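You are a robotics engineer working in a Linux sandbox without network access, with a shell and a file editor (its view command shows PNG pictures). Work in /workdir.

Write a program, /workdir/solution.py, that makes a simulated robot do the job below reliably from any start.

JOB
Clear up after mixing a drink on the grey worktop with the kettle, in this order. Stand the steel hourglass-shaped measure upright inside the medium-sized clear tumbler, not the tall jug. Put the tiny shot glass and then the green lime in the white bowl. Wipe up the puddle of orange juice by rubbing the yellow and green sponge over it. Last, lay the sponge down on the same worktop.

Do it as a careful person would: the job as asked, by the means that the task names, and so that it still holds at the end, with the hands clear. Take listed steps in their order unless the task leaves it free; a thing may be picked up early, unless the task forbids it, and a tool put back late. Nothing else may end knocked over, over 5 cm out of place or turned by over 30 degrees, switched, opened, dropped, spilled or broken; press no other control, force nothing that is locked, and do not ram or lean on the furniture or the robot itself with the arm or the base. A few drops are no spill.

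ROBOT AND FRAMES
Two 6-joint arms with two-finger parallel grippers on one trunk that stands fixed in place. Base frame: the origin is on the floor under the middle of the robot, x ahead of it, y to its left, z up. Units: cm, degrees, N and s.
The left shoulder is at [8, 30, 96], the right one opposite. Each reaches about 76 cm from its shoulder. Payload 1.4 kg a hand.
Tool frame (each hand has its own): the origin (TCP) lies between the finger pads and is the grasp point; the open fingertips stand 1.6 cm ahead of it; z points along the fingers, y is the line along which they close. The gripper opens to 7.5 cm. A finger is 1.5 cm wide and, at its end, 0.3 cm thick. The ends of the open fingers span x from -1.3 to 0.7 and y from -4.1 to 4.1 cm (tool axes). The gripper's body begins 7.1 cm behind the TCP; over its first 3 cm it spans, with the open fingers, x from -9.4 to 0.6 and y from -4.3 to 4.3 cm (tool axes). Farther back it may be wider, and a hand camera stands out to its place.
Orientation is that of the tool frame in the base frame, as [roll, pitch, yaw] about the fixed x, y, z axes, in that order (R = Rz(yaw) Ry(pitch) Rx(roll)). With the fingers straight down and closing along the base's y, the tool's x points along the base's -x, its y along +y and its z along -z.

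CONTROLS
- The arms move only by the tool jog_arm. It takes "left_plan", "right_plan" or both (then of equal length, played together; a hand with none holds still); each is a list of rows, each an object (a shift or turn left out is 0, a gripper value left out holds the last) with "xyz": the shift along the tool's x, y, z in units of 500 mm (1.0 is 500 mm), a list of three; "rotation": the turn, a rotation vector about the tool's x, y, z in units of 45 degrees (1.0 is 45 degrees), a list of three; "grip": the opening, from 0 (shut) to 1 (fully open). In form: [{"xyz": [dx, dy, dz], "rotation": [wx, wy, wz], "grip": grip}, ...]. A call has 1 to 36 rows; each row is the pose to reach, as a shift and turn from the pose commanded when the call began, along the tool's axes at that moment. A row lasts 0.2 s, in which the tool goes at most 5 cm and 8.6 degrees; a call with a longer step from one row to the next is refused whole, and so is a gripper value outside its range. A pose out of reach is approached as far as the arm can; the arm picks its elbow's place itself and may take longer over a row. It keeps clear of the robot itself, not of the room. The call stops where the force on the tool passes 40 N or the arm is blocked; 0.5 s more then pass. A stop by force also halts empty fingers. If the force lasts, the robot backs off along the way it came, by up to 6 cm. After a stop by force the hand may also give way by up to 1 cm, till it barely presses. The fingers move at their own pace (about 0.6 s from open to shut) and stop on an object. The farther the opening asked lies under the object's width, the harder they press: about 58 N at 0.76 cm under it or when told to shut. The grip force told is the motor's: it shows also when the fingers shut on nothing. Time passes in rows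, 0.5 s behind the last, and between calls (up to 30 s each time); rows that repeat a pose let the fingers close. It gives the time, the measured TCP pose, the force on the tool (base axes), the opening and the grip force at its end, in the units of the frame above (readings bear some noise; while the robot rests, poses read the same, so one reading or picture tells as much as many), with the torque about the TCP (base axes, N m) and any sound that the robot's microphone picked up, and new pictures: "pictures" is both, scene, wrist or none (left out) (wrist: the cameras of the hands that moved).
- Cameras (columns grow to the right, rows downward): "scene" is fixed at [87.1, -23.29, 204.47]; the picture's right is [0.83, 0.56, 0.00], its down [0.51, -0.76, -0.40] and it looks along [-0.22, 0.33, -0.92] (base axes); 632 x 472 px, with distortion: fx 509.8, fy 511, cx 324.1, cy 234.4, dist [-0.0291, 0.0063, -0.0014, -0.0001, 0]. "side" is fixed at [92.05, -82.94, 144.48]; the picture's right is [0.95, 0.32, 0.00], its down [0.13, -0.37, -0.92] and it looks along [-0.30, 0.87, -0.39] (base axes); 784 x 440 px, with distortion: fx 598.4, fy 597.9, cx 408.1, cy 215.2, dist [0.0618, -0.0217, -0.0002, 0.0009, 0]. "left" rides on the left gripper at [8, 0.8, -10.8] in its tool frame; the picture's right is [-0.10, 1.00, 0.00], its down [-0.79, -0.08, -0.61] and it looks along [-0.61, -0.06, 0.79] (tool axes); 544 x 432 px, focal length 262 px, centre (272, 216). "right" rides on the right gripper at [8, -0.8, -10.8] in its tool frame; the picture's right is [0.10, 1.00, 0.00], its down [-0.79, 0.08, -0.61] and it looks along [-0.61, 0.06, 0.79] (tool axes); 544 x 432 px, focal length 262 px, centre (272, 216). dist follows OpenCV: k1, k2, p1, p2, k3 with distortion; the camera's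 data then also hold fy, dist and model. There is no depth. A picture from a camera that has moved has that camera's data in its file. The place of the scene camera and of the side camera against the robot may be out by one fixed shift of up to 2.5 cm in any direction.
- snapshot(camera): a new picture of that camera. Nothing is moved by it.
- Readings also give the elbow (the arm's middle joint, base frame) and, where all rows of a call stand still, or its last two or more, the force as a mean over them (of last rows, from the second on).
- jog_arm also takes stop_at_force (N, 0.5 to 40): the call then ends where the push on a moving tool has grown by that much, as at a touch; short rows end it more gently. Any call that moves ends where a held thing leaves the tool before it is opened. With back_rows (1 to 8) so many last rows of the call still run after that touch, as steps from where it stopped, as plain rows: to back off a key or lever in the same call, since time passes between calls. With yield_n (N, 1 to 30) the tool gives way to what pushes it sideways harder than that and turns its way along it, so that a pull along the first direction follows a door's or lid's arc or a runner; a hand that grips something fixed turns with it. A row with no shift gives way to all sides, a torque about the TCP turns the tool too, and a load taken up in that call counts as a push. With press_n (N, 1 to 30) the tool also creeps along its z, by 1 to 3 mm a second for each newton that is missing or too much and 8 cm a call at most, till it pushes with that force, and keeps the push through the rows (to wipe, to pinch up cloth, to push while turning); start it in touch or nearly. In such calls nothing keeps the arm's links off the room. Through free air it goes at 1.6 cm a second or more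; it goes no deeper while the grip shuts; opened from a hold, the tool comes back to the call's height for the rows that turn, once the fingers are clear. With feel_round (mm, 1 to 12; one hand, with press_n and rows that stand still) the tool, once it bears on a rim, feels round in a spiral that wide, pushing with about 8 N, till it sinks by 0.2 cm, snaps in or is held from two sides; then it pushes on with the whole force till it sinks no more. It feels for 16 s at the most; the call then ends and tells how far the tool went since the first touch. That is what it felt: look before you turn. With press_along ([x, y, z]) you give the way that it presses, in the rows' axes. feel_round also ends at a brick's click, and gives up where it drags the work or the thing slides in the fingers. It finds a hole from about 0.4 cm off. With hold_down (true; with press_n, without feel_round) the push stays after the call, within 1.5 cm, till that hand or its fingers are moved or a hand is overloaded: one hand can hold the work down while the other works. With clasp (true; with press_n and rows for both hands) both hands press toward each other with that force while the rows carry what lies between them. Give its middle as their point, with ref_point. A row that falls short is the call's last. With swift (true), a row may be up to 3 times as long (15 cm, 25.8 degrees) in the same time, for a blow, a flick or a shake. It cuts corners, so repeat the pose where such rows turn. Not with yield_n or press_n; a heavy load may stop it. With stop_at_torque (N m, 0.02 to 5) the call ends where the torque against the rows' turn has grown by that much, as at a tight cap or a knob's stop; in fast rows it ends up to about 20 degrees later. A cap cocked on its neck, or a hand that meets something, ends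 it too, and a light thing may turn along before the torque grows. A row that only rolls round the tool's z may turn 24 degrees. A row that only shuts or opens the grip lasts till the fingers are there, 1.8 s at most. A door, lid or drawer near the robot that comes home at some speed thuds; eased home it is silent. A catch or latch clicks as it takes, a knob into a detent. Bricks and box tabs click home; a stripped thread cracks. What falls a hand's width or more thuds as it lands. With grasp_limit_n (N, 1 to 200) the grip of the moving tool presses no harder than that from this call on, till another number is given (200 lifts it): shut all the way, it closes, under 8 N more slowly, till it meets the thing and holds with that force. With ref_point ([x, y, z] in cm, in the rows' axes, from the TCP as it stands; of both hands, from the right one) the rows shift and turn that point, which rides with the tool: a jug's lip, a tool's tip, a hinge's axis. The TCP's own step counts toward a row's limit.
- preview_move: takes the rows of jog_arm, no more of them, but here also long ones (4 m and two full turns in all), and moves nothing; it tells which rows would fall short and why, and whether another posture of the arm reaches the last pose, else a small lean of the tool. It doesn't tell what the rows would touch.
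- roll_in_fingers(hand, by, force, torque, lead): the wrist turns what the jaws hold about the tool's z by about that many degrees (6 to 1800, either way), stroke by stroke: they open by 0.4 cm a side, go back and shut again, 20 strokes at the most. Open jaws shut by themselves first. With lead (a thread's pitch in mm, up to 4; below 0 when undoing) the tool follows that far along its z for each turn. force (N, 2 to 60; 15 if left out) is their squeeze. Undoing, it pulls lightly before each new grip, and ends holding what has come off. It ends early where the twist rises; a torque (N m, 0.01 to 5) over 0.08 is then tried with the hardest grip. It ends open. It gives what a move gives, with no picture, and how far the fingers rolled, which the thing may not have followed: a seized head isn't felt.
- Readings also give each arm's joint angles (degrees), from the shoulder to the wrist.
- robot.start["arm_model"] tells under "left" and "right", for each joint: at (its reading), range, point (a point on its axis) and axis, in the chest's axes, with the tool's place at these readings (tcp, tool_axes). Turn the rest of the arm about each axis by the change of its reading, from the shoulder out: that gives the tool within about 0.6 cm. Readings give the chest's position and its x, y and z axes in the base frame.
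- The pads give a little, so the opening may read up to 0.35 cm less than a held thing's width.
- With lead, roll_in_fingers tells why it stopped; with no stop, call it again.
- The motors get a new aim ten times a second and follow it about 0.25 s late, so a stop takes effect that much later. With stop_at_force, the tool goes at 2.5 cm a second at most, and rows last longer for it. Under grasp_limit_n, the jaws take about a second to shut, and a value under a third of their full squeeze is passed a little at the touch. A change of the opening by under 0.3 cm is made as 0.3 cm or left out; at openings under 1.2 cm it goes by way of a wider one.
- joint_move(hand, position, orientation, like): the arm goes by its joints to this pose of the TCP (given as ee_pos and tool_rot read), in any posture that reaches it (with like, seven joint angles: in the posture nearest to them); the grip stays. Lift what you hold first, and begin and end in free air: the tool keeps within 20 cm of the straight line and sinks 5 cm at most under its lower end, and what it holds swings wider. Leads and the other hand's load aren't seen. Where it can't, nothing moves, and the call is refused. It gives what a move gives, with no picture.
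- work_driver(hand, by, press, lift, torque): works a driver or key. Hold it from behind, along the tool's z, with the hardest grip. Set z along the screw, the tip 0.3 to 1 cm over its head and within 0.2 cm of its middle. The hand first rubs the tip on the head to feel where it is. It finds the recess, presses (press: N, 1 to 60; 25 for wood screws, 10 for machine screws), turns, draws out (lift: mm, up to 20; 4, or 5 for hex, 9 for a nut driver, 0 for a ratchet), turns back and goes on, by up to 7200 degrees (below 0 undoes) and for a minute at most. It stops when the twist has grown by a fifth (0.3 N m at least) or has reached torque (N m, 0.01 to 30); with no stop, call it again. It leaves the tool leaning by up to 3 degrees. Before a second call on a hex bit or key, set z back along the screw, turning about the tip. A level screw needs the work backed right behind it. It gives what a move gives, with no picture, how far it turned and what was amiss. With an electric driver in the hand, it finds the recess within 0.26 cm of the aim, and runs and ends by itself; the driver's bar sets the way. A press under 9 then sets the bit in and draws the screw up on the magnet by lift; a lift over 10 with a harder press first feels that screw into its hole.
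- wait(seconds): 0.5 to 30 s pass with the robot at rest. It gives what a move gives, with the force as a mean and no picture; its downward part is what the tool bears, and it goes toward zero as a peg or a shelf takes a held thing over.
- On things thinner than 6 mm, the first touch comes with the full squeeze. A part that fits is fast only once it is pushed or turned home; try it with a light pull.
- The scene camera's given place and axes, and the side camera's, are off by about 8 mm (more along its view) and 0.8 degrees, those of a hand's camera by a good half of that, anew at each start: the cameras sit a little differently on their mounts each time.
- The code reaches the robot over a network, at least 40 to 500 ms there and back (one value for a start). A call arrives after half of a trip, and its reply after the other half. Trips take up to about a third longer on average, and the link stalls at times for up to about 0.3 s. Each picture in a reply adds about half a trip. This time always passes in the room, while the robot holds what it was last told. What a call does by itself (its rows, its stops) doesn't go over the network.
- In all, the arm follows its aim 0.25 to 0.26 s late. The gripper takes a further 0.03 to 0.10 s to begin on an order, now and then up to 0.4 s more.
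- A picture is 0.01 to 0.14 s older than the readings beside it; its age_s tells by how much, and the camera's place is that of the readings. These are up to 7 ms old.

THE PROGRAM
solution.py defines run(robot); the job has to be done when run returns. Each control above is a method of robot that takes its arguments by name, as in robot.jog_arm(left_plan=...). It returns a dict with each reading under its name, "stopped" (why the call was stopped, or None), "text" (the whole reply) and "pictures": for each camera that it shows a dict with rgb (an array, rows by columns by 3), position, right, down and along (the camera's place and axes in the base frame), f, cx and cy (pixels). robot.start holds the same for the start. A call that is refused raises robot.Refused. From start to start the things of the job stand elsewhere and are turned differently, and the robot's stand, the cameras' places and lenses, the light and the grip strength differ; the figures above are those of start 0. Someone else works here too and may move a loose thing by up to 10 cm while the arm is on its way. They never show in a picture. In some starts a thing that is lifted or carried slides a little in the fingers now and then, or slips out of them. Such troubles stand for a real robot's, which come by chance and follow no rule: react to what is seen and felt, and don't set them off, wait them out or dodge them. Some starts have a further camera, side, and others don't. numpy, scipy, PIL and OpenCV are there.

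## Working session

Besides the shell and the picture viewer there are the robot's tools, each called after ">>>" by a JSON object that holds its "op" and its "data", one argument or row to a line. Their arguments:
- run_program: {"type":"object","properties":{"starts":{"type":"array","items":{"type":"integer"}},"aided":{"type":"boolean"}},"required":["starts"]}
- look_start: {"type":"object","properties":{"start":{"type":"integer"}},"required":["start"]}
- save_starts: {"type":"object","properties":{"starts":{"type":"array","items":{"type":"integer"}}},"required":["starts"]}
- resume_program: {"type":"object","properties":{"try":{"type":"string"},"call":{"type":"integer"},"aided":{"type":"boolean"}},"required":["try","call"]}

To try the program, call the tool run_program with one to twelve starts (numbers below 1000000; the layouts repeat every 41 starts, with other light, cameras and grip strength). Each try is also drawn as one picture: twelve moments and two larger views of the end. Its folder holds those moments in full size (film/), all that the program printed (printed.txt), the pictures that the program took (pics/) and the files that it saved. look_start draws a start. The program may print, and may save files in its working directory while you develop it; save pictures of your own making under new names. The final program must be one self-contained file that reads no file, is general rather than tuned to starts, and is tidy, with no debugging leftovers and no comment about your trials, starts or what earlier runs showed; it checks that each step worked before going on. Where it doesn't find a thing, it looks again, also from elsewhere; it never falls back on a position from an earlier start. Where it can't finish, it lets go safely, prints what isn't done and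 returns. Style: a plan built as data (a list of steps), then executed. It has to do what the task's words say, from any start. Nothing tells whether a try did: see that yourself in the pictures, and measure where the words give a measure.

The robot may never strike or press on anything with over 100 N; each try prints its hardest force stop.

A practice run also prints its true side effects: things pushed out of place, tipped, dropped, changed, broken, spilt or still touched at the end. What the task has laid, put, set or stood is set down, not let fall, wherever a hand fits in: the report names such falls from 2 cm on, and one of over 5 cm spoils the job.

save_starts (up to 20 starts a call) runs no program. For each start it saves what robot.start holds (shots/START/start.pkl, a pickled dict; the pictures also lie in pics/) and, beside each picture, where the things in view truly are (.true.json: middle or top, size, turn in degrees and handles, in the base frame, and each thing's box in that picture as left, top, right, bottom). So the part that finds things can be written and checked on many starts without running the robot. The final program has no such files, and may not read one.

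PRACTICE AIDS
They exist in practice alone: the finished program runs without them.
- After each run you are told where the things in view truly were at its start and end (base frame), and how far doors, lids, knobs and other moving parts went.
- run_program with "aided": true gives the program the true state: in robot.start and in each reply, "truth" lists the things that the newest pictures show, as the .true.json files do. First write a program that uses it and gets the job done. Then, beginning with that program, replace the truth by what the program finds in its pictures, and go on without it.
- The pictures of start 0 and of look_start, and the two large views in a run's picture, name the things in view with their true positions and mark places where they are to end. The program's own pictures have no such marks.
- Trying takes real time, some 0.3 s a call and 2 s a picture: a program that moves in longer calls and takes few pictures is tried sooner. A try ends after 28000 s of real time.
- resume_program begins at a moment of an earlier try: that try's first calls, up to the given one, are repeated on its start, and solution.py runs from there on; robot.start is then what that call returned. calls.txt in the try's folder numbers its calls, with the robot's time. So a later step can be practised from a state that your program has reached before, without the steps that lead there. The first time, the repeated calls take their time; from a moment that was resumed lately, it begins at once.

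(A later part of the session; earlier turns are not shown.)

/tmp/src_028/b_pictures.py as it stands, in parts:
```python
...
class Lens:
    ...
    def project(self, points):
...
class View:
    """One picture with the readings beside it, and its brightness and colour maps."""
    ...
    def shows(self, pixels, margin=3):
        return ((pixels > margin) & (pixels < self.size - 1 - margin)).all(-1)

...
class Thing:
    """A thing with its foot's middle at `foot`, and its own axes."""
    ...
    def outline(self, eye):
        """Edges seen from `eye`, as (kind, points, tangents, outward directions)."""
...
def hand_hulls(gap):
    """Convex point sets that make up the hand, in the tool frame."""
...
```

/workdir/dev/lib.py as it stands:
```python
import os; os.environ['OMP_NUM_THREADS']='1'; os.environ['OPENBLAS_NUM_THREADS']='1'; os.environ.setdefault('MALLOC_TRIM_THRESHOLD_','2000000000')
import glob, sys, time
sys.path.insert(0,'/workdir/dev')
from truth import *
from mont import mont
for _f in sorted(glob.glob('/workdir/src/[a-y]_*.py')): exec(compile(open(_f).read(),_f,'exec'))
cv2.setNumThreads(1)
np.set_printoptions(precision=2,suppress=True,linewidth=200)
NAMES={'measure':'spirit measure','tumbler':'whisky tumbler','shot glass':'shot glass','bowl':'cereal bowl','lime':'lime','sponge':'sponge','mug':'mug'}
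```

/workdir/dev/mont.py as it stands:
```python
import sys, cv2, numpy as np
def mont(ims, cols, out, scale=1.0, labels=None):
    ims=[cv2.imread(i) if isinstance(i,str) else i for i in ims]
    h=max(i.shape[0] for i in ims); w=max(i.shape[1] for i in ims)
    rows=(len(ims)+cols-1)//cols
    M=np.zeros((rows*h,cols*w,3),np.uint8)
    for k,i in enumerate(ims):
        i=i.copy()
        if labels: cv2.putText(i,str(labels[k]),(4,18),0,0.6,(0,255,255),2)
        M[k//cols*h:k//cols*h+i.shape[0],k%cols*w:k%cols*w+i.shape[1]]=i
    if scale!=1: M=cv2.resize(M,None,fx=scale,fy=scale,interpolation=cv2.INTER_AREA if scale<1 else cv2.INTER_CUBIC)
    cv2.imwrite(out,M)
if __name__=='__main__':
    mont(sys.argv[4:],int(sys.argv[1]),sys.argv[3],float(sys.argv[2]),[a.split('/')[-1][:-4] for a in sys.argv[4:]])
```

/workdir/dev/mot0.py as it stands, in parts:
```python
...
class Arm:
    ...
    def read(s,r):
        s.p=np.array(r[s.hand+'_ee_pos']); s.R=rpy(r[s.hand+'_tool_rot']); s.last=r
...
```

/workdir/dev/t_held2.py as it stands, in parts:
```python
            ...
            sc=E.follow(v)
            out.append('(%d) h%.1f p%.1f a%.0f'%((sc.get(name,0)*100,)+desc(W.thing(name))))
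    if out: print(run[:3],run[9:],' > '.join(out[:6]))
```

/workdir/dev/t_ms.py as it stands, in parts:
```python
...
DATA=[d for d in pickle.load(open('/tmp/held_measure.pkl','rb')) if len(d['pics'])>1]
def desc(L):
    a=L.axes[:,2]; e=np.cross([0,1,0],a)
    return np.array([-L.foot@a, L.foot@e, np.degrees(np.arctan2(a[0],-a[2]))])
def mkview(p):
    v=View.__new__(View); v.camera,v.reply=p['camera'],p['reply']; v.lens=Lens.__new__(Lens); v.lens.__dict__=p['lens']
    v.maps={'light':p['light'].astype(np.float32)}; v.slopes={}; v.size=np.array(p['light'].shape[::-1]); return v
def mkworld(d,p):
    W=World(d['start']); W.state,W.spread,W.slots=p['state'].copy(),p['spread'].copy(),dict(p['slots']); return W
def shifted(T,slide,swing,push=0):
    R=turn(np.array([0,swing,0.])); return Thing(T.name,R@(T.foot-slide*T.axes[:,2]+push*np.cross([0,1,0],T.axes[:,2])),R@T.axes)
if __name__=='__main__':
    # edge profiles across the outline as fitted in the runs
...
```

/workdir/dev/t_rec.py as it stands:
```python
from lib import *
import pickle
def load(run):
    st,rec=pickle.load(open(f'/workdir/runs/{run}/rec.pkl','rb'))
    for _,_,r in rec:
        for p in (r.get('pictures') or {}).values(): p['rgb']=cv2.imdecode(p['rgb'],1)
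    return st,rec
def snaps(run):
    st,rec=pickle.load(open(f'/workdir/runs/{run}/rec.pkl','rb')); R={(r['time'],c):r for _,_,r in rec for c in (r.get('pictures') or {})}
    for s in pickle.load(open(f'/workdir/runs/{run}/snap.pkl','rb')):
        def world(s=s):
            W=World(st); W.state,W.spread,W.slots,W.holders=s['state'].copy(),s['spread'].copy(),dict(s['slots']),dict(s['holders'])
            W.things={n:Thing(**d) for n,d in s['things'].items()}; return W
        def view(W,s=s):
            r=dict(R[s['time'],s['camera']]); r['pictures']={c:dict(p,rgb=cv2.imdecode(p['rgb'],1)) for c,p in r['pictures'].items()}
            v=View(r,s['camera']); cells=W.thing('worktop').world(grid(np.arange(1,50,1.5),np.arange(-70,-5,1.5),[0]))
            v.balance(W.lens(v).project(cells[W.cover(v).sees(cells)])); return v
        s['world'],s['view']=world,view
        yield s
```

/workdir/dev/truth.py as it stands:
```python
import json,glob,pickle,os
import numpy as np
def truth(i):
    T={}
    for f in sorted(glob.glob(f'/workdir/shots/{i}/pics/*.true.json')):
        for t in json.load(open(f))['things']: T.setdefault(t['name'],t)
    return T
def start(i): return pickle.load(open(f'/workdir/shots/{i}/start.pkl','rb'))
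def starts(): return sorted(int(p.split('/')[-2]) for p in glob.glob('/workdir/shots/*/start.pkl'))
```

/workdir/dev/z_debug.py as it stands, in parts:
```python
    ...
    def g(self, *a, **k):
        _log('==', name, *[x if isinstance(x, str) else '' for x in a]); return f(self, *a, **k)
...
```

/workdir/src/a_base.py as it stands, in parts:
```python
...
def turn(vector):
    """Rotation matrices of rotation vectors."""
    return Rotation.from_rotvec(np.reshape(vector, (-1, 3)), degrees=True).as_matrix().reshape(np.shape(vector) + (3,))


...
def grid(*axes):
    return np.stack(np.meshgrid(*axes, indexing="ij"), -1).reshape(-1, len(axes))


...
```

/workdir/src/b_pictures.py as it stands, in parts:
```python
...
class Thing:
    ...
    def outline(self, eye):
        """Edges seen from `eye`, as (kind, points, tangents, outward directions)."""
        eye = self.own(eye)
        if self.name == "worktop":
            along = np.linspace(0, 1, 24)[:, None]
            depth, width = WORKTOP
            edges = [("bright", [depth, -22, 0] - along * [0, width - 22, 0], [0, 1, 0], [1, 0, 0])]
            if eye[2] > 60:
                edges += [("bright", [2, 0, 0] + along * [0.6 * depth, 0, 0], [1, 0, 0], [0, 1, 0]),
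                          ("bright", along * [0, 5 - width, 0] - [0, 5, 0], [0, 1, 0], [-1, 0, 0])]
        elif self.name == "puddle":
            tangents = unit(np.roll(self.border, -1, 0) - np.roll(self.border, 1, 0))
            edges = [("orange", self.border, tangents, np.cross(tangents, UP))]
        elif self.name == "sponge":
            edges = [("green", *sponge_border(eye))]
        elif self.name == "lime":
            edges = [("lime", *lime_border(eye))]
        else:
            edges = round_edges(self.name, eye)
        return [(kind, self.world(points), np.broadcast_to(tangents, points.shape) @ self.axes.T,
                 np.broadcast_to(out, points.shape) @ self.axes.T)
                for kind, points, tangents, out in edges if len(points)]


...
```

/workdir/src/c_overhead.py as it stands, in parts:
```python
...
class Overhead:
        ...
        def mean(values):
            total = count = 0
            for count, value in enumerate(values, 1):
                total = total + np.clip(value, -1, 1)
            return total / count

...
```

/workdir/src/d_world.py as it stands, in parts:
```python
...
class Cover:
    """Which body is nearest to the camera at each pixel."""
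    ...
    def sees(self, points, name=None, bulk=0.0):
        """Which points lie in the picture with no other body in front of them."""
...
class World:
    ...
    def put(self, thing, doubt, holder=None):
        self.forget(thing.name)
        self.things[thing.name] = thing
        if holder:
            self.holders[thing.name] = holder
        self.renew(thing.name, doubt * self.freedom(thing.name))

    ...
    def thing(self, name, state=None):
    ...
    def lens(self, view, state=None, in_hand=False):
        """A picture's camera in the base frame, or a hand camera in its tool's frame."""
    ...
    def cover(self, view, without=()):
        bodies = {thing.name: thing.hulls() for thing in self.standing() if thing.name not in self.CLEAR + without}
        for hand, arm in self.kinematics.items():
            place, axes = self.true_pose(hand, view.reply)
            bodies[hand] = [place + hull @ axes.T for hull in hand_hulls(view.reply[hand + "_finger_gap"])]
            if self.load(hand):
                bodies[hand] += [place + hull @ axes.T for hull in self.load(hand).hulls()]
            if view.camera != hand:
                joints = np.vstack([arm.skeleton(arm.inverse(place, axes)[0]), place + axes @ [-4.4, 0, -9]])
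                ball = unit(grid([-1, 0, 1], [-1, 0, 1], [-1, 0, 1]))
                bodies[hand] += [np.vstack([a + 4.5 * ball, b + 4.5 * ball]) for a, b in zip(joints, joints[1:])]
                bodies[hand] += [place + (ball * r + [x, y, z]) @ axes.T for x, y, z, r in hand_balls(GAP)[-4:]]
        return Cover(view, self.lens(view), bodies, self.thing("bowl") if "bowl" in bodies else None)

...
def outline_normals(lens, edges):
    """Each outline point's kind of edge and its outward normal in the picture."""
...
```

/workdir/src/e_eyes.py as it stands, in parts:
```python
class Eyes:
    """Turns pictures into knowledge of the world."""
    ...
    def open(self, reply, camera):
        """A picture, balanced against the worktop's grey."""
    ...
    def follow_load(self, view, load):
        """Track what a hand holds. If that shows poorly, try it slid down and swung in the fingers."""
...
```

```bash
cd /workdir/dev; cat > t_ms2.py <<'E'
from t_ms import *
import lib,os
G=lib.__dict__
_edge=View.edge; _re=round_edges
def variant(sides,ends,grow=0.0):
    def edge(self,kind,pixels,normals):
        if kind in('flank','end'):
            w=sides if kind=='flank' else ends
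            return 3*sum(k*f(np.tanh(_edge(self,'glass',pixels+o*normals,normals)/sc)) for o,k,sc,f in w)
        return _edge(self,kind,pixels,normals)
    def re(name,eye):
        E=_re(name,eye)
        if name=='measure' and sides and len(E)==4:
            E=[(('end' if k in(0,3) else 'flank') if e[0]=='outer' else e[0],)+e[1:] for k,e in enumerate(E)]
        return E
    View.edge=edge; G['round_edges']=re
I=lambda x:x; POS=lambda x:np.maximum(x,0); NEG=lambda x:np.minimum(x,0)
VAR={
 'old':(None,None),
 'A':([(0,1,2,I),(4,-.65,2,POS)],[(0,.8,3,I),(-5,-.4,2,I)]),
 'B':([(0,1,4,I),(3,-.7,4,POS)],[(0,.9,4,I),(-5,-.5,3,I)]),
 'C':([(0,.8,4,I),(3,-.7,4,POS),(-3,.25,3,I)],[(0,.9,4,I),(-4,-.5,3,I),(3,-.2,4,POS)]),
 'D':([(0,1,8,I),(2.5,-.7,8,POS)],[(0,1,6,I),(-4,-.5,4,I)]),
}
def track(d,p,v,T,doubt=0.15):
    W=mkworld(d,p); W.put(T,doubt,p['camera']); sc=Eyes(W).follow_load(v,W.thing('measure')); return W.thing('measure'),sc
def test(name):
    variant(*VAR[name]); errs=[]; offs=[]; scs=[]; bad=[]
    for d in DATA[::int(os.environ.get('SKIP',1))]:
        if d['run']=='030_start99': continue
        T0=Thing(**d['first']); V=[mkview(p) for p in d['pics'][:3]]
        fits=[track(d,p,v,T0,0.6) for p,v in zip(d['pics'],V)]; D=np.array([desc(f[0]) for f in fits]); med=np.median(D,0)
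        ref=fits[np.abs(D[:,2]-med[2]).argmin()][0]; offs.append(med-desc(T0)); scs+=[f[1] for f in fits]
        for p,v in list(zip(d['pics'],V))[1:]:
            for slide,swing in ((0,0),(-.45,7),(-.45,-7),(-.3,14),(-.3,-14)):
                T,sc=track(d,p,v,shifted(ref,slide,swing)); e=np.linalg.norm(T.foot-ref.foot); errs.append((abs(swing),e))
                if e>1.2: bad.append(f"{d['run'][1:3]}_{d['run'][9:]}#{p['n']}/{swing}:{desc(T)[2]-med[2]:.0f}")
    errs=np.array(errs)
    print(name,'score %.2f min %.2f'%(np.mean(scs),np.min(scs)),'offset',np.mean(offs,0),np.std(offs,0),' '.join(f"| {s}: med {np.median(e):.2f} >0.7 {np.mean(e>.7):.2f} >1.2 {np.mean(e>1.2):.2f}" for s in (0,7,14) for e in [errs[errs[:,0]==s,1]]))
    d=next(d for d in DATA if d['run']=='030_start99'); T=Thing(**d['first']); out=[]
    for k,p in enumerate(d['pics']):
        T,sc=track(d,p,mkview(p),T,0.15 if k else 0.6); out.append('(%d) h%.1f p%.1f a%.0f'%(sc*100,*desc(T)))
    print('   99:',' > '.join(out)); print('   ',' '.join(bad[:14]),flush=True)
if __name__=='__main__':
    for n in sys.argv[1:]: test(n)
E
export MALLOC_TRIM_THRESHOLD_=2000000000 MALLOC_MMAP_THRESHOLD_=2000000000; time (SKIP=2 python3 t_ms2.py old A B > /tmp/o1 2>&1 & SKIP=2 python3 t_ms2.py C D > /tmp/o2 2>&1; wait); cat /tmp/o1 /tmp/o2
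```

```text
old score 0.59 min 0.32 offset [-0.07 -0.03  0.69] [0.35 0.09 0.94] | 0: med 0.04 >0.7 0.05 >1.2 0.04 | 7: med 0.38 >0.7 0.19 >1.2 0.04 | 14: med 0.22 >0.7 0.26 >1.2 0.21
   99: (60) h7.8 p-0.1 a-55 > (53) h7.9 p0.0 a-50 > (55) h8.4 p-0.1 a-64 > (49) h8.4 p-0.1 a-64
    23_128#13/14:-13 23_128#14/14:-13 23_53#13/0:2 23_53#13/7:0 23_53#13/-7:2 23_53#13/14:2 23_53#13/-14:1 23_53#14/0:-0 23_53#14/7:-1 23_53#14/-7:2 23_53#14/14:-0 23_53#14/-14:2 24_30#14/14:-12 24_30#15/14:-14
A score 0.59 min 0.33 offset [-0.02  0.09  1.38] [0.34 0.09 2.02] | 0: med 0.06 >0.7 0.00 >1.2 0.00 | 7: med 0.45 >0.7 0.21 >1.2 0.05 | 14: med 0.24 >0.7 0.25 >1.2 0.21
   99: (59) h7.8 p0.1 a-56 > (60) h8.2 p0.5 a-61 > (44) h8.4 p0.5 a-63 > (43) h8.7 p0.7 a-75
    23_128#13/14:-14 23_128#14/14:-14 24_14#13/7:-9 24_14#13/14:-12 24_14#14/7:-9 24_14#14/14:-12 24_30#14/14:-14 24_30#15/14:-14 24_53#13/14:-13 24_53#14/7:-15 24_53#14/14:-14 26_54#13/7:-8 26_54#13/14:-13 26_54#14/14:-12
B score 0.57 min 0.29 offset [-0.01  0.09  1.33] [0.35 0.11 2.46] | 0: med 0.07 >0.7 0.00 >1.2 0.00 | 7: med 0.44 >0.7 0.21 >1.2 0.04 | 14: med 0.23 >0.7 0.26 >1.2 0.21
   99: (55) h7.8 p0.1 a-56 > (55) h8.2 p0.4 a-61 > (52) h8.5 p0.5 a-57 > (32) h8.2 p0.5 a-56
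    23_128#13/14:-14 23_128#14/14:-14 23_53#14/14:-14 24_14#13/7:-9 24_14#13/14:-12 24_14#14/7:-8 24_30#14/14:-14 24_30#15/14:-15 24_53#13/14:-23 24_53#14/7:-16 24_53#14/14:-14 26_54#13/14:-13 26_64#13/14:-12 26_64#15/14:-12
C score 0.55 min 0.29 offset [-0.02  0.05  0.92] [0.34 0.08 1.87] | 0: med 0.04 >0.7 0.02 >1.2 0.02 | 7: med 0.45 >0.7 0.28 >1.2 0.08 | 14: med 0.19 >0.7 0.21 >1.2 0.20
   99: (57) h7.7 p0.0 a-56 > (50) h8.3 p0.1 a-48 > (36) h8.1 p0.1 a-48 > (34) h8.3 p0.1 a-49
    23_128#13/14:-13 23_128#14/14:-14 24_14#13/7:-8 24_14#14/7:-9 24_30#14/14:-14 24_30#15/14:-15 24_53#13/14:-22 24_53#14/7:-16 24_53#14/14:-14 26_54#13/14:-13 26_54#14/14:-12 26_64#13/14:-13 26_64#15/-7:-9 26_64#15/14:-14
D score 0.54 min 0.31 offset [0.01 0.08 1.63] [0.35 0.08 2.06] | 0: med 0.05 >0.7 0.00 >1.2 0.00 | 7: med 0.43 >0.7 0.13 >1.2 0.04 | 14: med 0.17 >0.7 0.21 >1.2 0.19
   99: (52) h7.8 p0.2 a-56 > (47) h8.3 p0.2 a-48 > (36) h8.2 p0.2 a-49 > (34) h8.3 p0.2 a-50
    23_128#13/14:-15 23_128#14/14:-14 24_14#13/7:-8 24_30#14/14:-14 24_30#15/14:-15 24_53#13/14:-21 24_53#14/7:-16 24_53#14/14:-14 26_54#13/14:-13 26_64#15/14:-12 27_61#13/7:-20 27_61#13/14:-24 27_61#14/14:-23 27_66#13/14:-14
real	5m37.407s
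user	10m14.706s
sys	0m0.957s
```

```bash
cd /workdir/dev; cat > t_ms3.py <<'E'
from t_ms import *
import os
GR=grid(np.arange(-.5,1.01,.1),np.arange(-.6,.61,.15),np.arange(-22,22.1,1.0))
OFF=(-5,-3,0,3,4,7)
def raw(d,p,T):
    v=mkview(p); W=mkworld(d,p); lens=W.lens(v,in_hand=True); E=T.outline(lens.place)
    if len(E)!=4: return None
    kinds,normals=outline_normals(lens,E); P=np.vstack([e[1] for e in E]); part=np.concatenate([[k]*len(e[1]) for k,e in enumerate(E)])
    shown=Cover(v,lens,{p['camera']:hand_hulls(v.reply[p['camera']+'_finger_gap'])}).sees(P,bulk=4)
    P,normals,part=P[shown],normals[shown],part[shown]
    a=T.axes[:,2]; e=np.cross([0,1,0],a); R=turn(np.outer(GR[:,2],[0,1,0]))
    Q=np.einsum('gij,gnj->gni',R,P[None]+(-GR[:,:1]*a+GR[:,1:2]*e)[:,None]); px=lens.project(Q).astype(np.float32); ok=v.shows(px,1)
    return part,{o:(v.edge('glass',px+o*normals.astype(np.float32),normals.astype(np.float32))*ok).astype(np.float32) for o in OFF}
I=lambda x:x; POS=lambda x:np.maximum(x,0)
def old(S): return 3*(np.tanh(S[0]/2)-.65*np.maximum(np.tanh(np.maximum(S[4],S[7])/2),0))
def mk(w): return lambda S:3*sum(k*f(np.tanh(S[o]/sc)) for o,k,sc,f in w)
VAR={'old':(old,old),
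 'oldE':(old,mk([(0,.9,3,I),(-5,-.5,3,I)])),
 'A':(mk([(0,1,2,I),(4,-.65,2,POS)]),mk([(0,.8,3,I),(-5,-.4,2,I)])),
 'C':(mk([(0,.8,4,I),(3,-.7,4,POS),(-3,.25,3,I)]),mk([(0,.9,4,I),(-5,-.5,3,I),(3,-.2,4,POS)])),
 'D':(mk([(0,1,8,I),(3,-.7,8,POS)]),mk([(0,1,6,I),(-5,-.5,4,I)])),
 'E':(mk([(0,.7,4,I),(3,-.5,4,POS)]),mk([(0,.8,4,I)])),
 'F':(mk([(0,.5,6,I),(3,-.35,6,POS)]),mk([(0,.5,6,I),(-3,-.2,6,I)])),
 'G':(mk([(0,.5,3,I),(3,-.3,6,POS)]),mk([(0,.5,3,I),(-5,-.2,3,I)])),
 'H':(mk([(0,.4,10,I),(3,-.3,10,POS)]),mk([(0,.5,8,I),(-3,-.15,8,I),(3,-.15,8,POS)])),
}
res={k:[] for k in VAR}
for d in DATA:
    T=Thing(**d['first'])
    for p in d['pics'][:4]:
        r=raw(d,p,T)
        if r is None: continue
        part,S=r; end=(part==0)|(part==3)
        for k,(fs,fe) in VAR.items():
            s=np.concatenate([fs({o:x[:,~end] for o,x in S.items()}),fe({o:x[:,end] for o,x in S.items()})],1); g=(s/(1+abs(s))).mean(1)
            b=g.argmax(); far=abs(GR[:,2]-GR[b,2])>7
            res[k].append((d['run'],p['n'],*GR[b],g[b],g[b]-g[far].max()))
for k,r in res.items():
    x=np.array([t[2:] for t in r if t[0]!='030_start99']); 
    print(k,'swing med %.1f  >4: %.2f  >7: %.2f'%(np.median(x[:,2]),np.mean(abs(x[:,2]-np.median(x[:,2]))>4),np.mean(abs(x[:,2]-np.median(x[:,2]))>7)),'score %.2f margin %.3f'%(x[:,3].mean(),np.median(x[:,4])),'rel %.2f'%(np.median(x[:,4]/x[:,3])),
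      ' 99:',' '.join('%.1f/%.0f(%d,%d)'%(t[2],t[4],t[5]*100,t[6]*100) for t in r if t[0]=='030_start99'))
    print('     ',' '.join(f"{t[0][1:3]}_{t[0][9:]}#{t[1]}:{t[4]:.0f}" for t in r if abs(t[4]-1)>7 and t[0]!='030_start99'))
E
export MALLOC_TRIM_THRESHOLD_=2000000000 MALLOC_MMAP_THRESHOLD_=2000000000; time python3 t_ms3.py
```

```text
old swing med -1.0  >4: 0.12  >7: 0.04 score 0.60 margin 0.052 rel 0.09  99: -0.1/3(61,9) 0.1/-3(57,12) 0.1/-1(43,3) 0.2/3(41,1)
      23_49#22:10 28_82#16:-8 30_101#15:10
oldE swing med -1.0  >4: 0.35  >7: 0.09 score 0.63 margin 0.047 rel 0.07  99: -0.2/-2(63,2) 0.5/-5(54,8) 0.5/6(43,0) 0.5/-1(39,2)
      23_128#14:-9 23_49#19:11 23_49#21:13 23_49#22:11 24_27#17:-7 24_30#12:-7 24_30#14:-10 24_30#15:-8 24_49#21:-7 24_49#22:-8 24_53#14:17 26_54#13:-7 26_54#14:-7 26_60#14:-7 26_64#13:-10 27_70#11:-7 27_70#13:-7 27_70#14:-7 27_71#11:-7 27_71#14:-10 27_75#15:-9 28_78#14:-7 28_82#16:-9 28_82#18:-9 28_82#19:-11 30_101#13:-9 30_101#16:-7 30_105#11:-7 30_106#13:-7 30_106#14:-7 30_108#13:-9 30_108#16:-9 30_95#11:-8
A swing med -2.0  >4: 0.31  >7: 0.06 score 0.62 margin 0.044 rel 0.07  99: -0.2/-2(62,2) 0.5/-5(54,8) 0.5/6(44,0) 0.5/-1(40,3)
      23_128#14:-7 23_49#19:10 23_49#21:13 23_49#22:11 24_27#17:-7 24_30#12:-7 24_30#14:-10 24_30#15:-8 24_49#21:-7 24_49#22:-8 24_53#14:18 26_54#13:-7 26_54#14:-7 26_60#14:-7 26_64#13:-10 27_70#11:-7 27_70#13:-7 27_70#14:-7 27_71#14:-10 27_75#15:-9 28_78#11:-7 28_78#14:-7 28_82#16:-9 28_82#18:-9 28_82#19:-11 30_101#13:-9 30_101#16:-7 30_105#11:-7 30_106#13:-7 30_106#14:-7 30_108#13:-9 30_108#16:-9 30_95#11:-8
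C swing med -1.0  >4: 0.30  >7: 0.08 score 0.60 margin 0.053 rel 0.08  99: -0.2/-3(58,2) 0.5/-5(50,9) 0.2/-10(43,3) 0.5/-1(40,1)
      23_49#21:10 23_49#22:11 24_27#17:-7 24_30#12:-7 24_30#14:-8 24_30#15:-8 24_49#22:-8 26_60#14:-7 26_64#13:-10 27_63#13:9 27_66#13:16 27_70#11:-7 27_70#13:-7 27_70#14:-7 27_71#14:-9 27_75#15:-9 28_78#14:-7 28_82#18:-9 30_100#11:-8 30_105#11:-7 30_106#13:-7 30_106#14:-10 30_108#13:-9 30_108#16:-9 30_95#11:-8
D swing med -1.0  >4: 0.30  >7: 0.06 score 0.60 margin 0.054 rel 0.10  99: -0.2/-3(56,3) 0.4/-6(52,16) 0.3/-7(40,2) 0.2/-8(37,2)
      23_128#14:-8 23_49#21:9 23_49#22:11 24_27#17:-7 24_30#14:-8 24_49#22:-8 26_60#14:-7 27_69#13:-7 27_70#11:-7 27_70#13:-7 27_70#14:-7 27_71#14:-7 27_75#15:-9 28_78#14:-7 28_82#18:-9 28_90#13:-9 30_100#11:-8 30_106#13:-7 30_106#14:-10 30_108#13:-9 30_108#16:-9 30_95#11:-8
E swing med -2.0  >4: 0.21  >7: 0.06 score 0.55 margin 0.038 rel 0.07  99: -0.2/-3(52,2) 0.1/-6(47,13) 0.3/-2(41,2) 0.2/1(39,2)
      23_128#14:-7 23_49#21:11 23_49#22:10 24_27#15:-7 24_27#18:-8 27_70#14:-7 27_71#14:-8 27_75#12:-7 28_78#14:-8 28_82#16:-9 28_82#19:-8 30_101#15:9 30_105#11:-7 30_105#13:-7 30_106#13:-7 30_106#14:-7
F swing med -1.0  >4: 0.27  >7: 0.03 score 0.43 margin 0.038 rel 0.09  99: -0.2/-3(42,3) 0.5/-5(36,6) 0.3/-3(29,0) 0.4/-1(26,1)
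      23_49#22:9 24_27#15:-8 24_27#18:-8 26_58#11:-7 27_70#11:-7 27_70#13:-7 27_70#14:-7 27_71#14:-7 27_72#15:-9 28_78#14:-8 28_82#16:-10 28_90#13:-9 28_90#14:-8 30_101#16:-7 30_105#13:-7 30_106#13:-8 30_95#11:-8 30_97#13:-7
G swing med -1.0  >4: 0.26  >7: 0.05 score 0.51 margin 0.037 rel 0.07  99: -0.2/-2(50,1) 0.5/-5(43,7) 0.3/-7(36,1) 0.5/-1(33,2)
      23_128#14:-9 23_49#21:13 23_49#22:11 24_27#15:-7 24_27#17:-7 24_30#12:-7 24_30#14:-8 26_64#13:-10 27_70#13:-7 27_70#14:-7 27_71#14:-8 27_75#15:-9 28_78#14:-7 28_82#19:-7 28_90#13:-8 28_90#14:-7 30_100#11:-8 30_105#11:-7 30_106#13:-7 30_108#13:-9 30_108#16:-9 30_95#11:-8
H swing med -1.0  >4: 0.17  >7: 0.02 score 0.36 margin 0.043 rel 0.13  99: -0.2/-3(37,3) 0.1/-6(30,9) 0.3/-3(23,2) 0.1/-4(20,2)
      24_27#18:-8 24_49#19:18 26_60#13:9 27_69#13:-7 28_78#14:-8 30_101#15:-10
real	0m28.410s
user	0m27.451s
sys	0m0.920s
```

```bash
cd /workdir/dev; python3 - <<'E'
s=open('t_ms3.py').read()
s=s.replace("OFF=(-5,-3,0,3,4,7)","OFF=(-5,-3,-1,0,1,2,3,4,7)")
a=s.index("VAR={"); b=s.index("res={")
s=s[:a]+'''VAR={'old':(old,old),
 'D':(mk([(0,1,8,I),(3,-.7,8,POS)]),mk([(0,1,6,I),(-5,-.5,4,I)])),
 'D1':(mk([(-1,1,8,I),(2,-.7,8,POS)]),mk([(-1,1,6,I),(-5,-.5,4,I)])),
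 'D2':(mk([(-1,1,4,I),(2,-.8,4,POS)]),mk([(-1,1,4,I),(2,-.5,4,POS)])),
 'D3':(mk([(-1,1,2,I),(3,-.65,2,POS)]),mk([(-1,1,2,I),(3,-.65,2,POS)])),
 'H1':(mk([(-1,.4,10,I),(2,-.3,10,POS)]),mk([(-1,.5,8,I),(-5,-.15,8,I),(2,-.15,8,POS)])),
 'H2':(mk([(-1,.7,6,I),(2,-.5,6,POS)]),mk([(-1,.7,6,I),(2,-.5,6,POS)])),
 'H3':(mk([(0,.7,6,I),(3,-.5,6,POS)]),mk([(0,.7,6,I),(3,-.5,6,POS)])),
 'H4':(mk([(0,1,4,I),(3,-.65,4,POS)]),mk([(0,1,4,I),(3,-.65,4,POS)])),
 'H5':(mk([(0,1,4,I),(4,-.65,4,POS)]),mk([(0,1,4,I),(4,-.65,4,POS)])),
}
'''+s[b:]
open('t_ms4.py','w').write(s)
E
export MALLOC_TRIM_THRESHOLD_=2000000000 MALLOC_MMAP_THRESHOLD_=2000000000; time python3 t_ms4.py | cut -c1-260
```

```text
old swing med -1.0  >4: 0.12  >7: 0.04 score 0.60 margin 0.052 rel 0.09  99: -0.1/3(61,9) 0.1/-3(57,12) 0.1/-1(43,3) 0.2/3(41,1)
      23_49#22:10 28_82#16:-8 30_101#15:10
D swing med -1.0  >4: 0.30  >7: 0.06 score 0.60 margin 0.054 rel 0.10  99: -0.2/-3(56,3) 0.4/-6(52,16) 0.3/-7(40,2) 0.2/-8(37,2)
      23_128#14:-8 23_49#21:9 23_49#22:11 24_27#17:-7 24_30#14:-8 24_49#22:-8 26_60#14:-7 27_69#13:-7 27_70#11:-7 27_70#13:-7 27_70#14:-7 27_71#14:-7 27_75#15:-9 28_78#14:-7 28_82#18:-9 28_90#13:-9 30_100#11:-8 30_106#13:-7 30_106#14:-10 30_108#13:-9 30_108#16
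D1 swing med -1.0  >4: 0.26  >7: 0.07 score 0.57 margin 0.044 rel 0.08  99: -0.2/-2(53,1) 0.3/-9(49,3) 0.5/5(42,1) 0.5/-1(38,0)
      23_49#21:12 23_49#22:13 24_128#14:-8 24_27#17:-7 24_49#19:-8 24_49#21:9 26_60#14:-9 27_70#13:-7 27_70#14:-7 27_72#13:-7 27_72#15:-8 28_78#13:-7 28_78#14:-8 28_82#18:-8 28_90#13:-8 30_100#11:-7 30_100#14:-7 30_101#13:-7 30_101#15:-9 30_106#13:-9 30_106#14
D2 swing med -2.0  >4: 0.16  >7: 0.05 score 0.54 margin 0.051 rel 0.10  99: -0.2/-1(51,3) -0.0/-6(51,12) 0.1/0(41,1) 0.2/5(43,6)
      23_128#14:-7 23_49#22:14 26_60#14:9 27_70#14:-7 28_82#19:-7 30_101#13:9 30_101#15:11 30_108#15:-7
D3 swing med -1.5  >4: 0.21  >7: 0.06 score 0.61 margin 0.048 rel 0.08  99: -0.2/-1(61,3) -0.0/-6(57,9) 0.1/1(46,3) 0.2/5(50,8)
      23_128#14:-7 23_49#21:10 23_49#22:9 28_82#16:-7 28_82#19:-7 30_101#13:10 30_101#15:11 30_108#15:-7
H1 swing med -2.0  >4: 0.19  >7: 0.05 score 0.36 margin 0.036 rel 0.10  99: -0.2/-2(35,1) 0.1/-5(31,11) 0.3/-1(25,0) 0.4/1(22,1)
      24_49#19:18 26_60#14:9 26_64#13:-7 27_70#13:-7 27_70#14:-7 27_72#13:-7 28_78#13:-7 30_100#14:-7 30_101#13:-7 30_101#15:-8
H2 swing med -2.0  >4: 0.17  >7: 0.06 score 0.45 margin 0.051 rel 0.11  99: -0.2/-3(44,1) 0.1/-3(43,15) 0.1/-1(33,1) 0.2/5(34,3)
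      24_30#14:15 28_82#19:-7 30_101#13:9 30_101#15:9
H3 swing med -1.0  >4: 0.13  >7: 0.05 score 0.47 margin 0.057 rel 0.13  99: -0.1/0(47,4) 0.2/-1(43,6) 0.2/1(31,1) 0.2/1(31,4)
      28_82#19:-8 30_101#15:10 30_105#13:-7
H4 swing med -1.0  >4: 0.13  >7: 0.03 score 0.57 margin 0.059 rel 0.10  99: -0.1/0(57,3) 0.1/-5(52,14) 0.1/-2(40,0) 0.1/-3(41,2)
      28_82#16:-8 28_82#19:-8 30_101#15:10 30_105#13:-7
H5 swing med -1.0  >4: 0.12  >7: 0.04 score 0.60 margin 0.055 rel 0.09  99: -0.2/-3(60,2) 0.1/-5(55,15) 0.1/-2(40,0) 0.2/3(41,3)
      23_49#22:9 28_82#19:-8 30_101#15:10 30_105#13:-7
real	0m36.617s
user	0m36.388s
sys	0m0.217s
```

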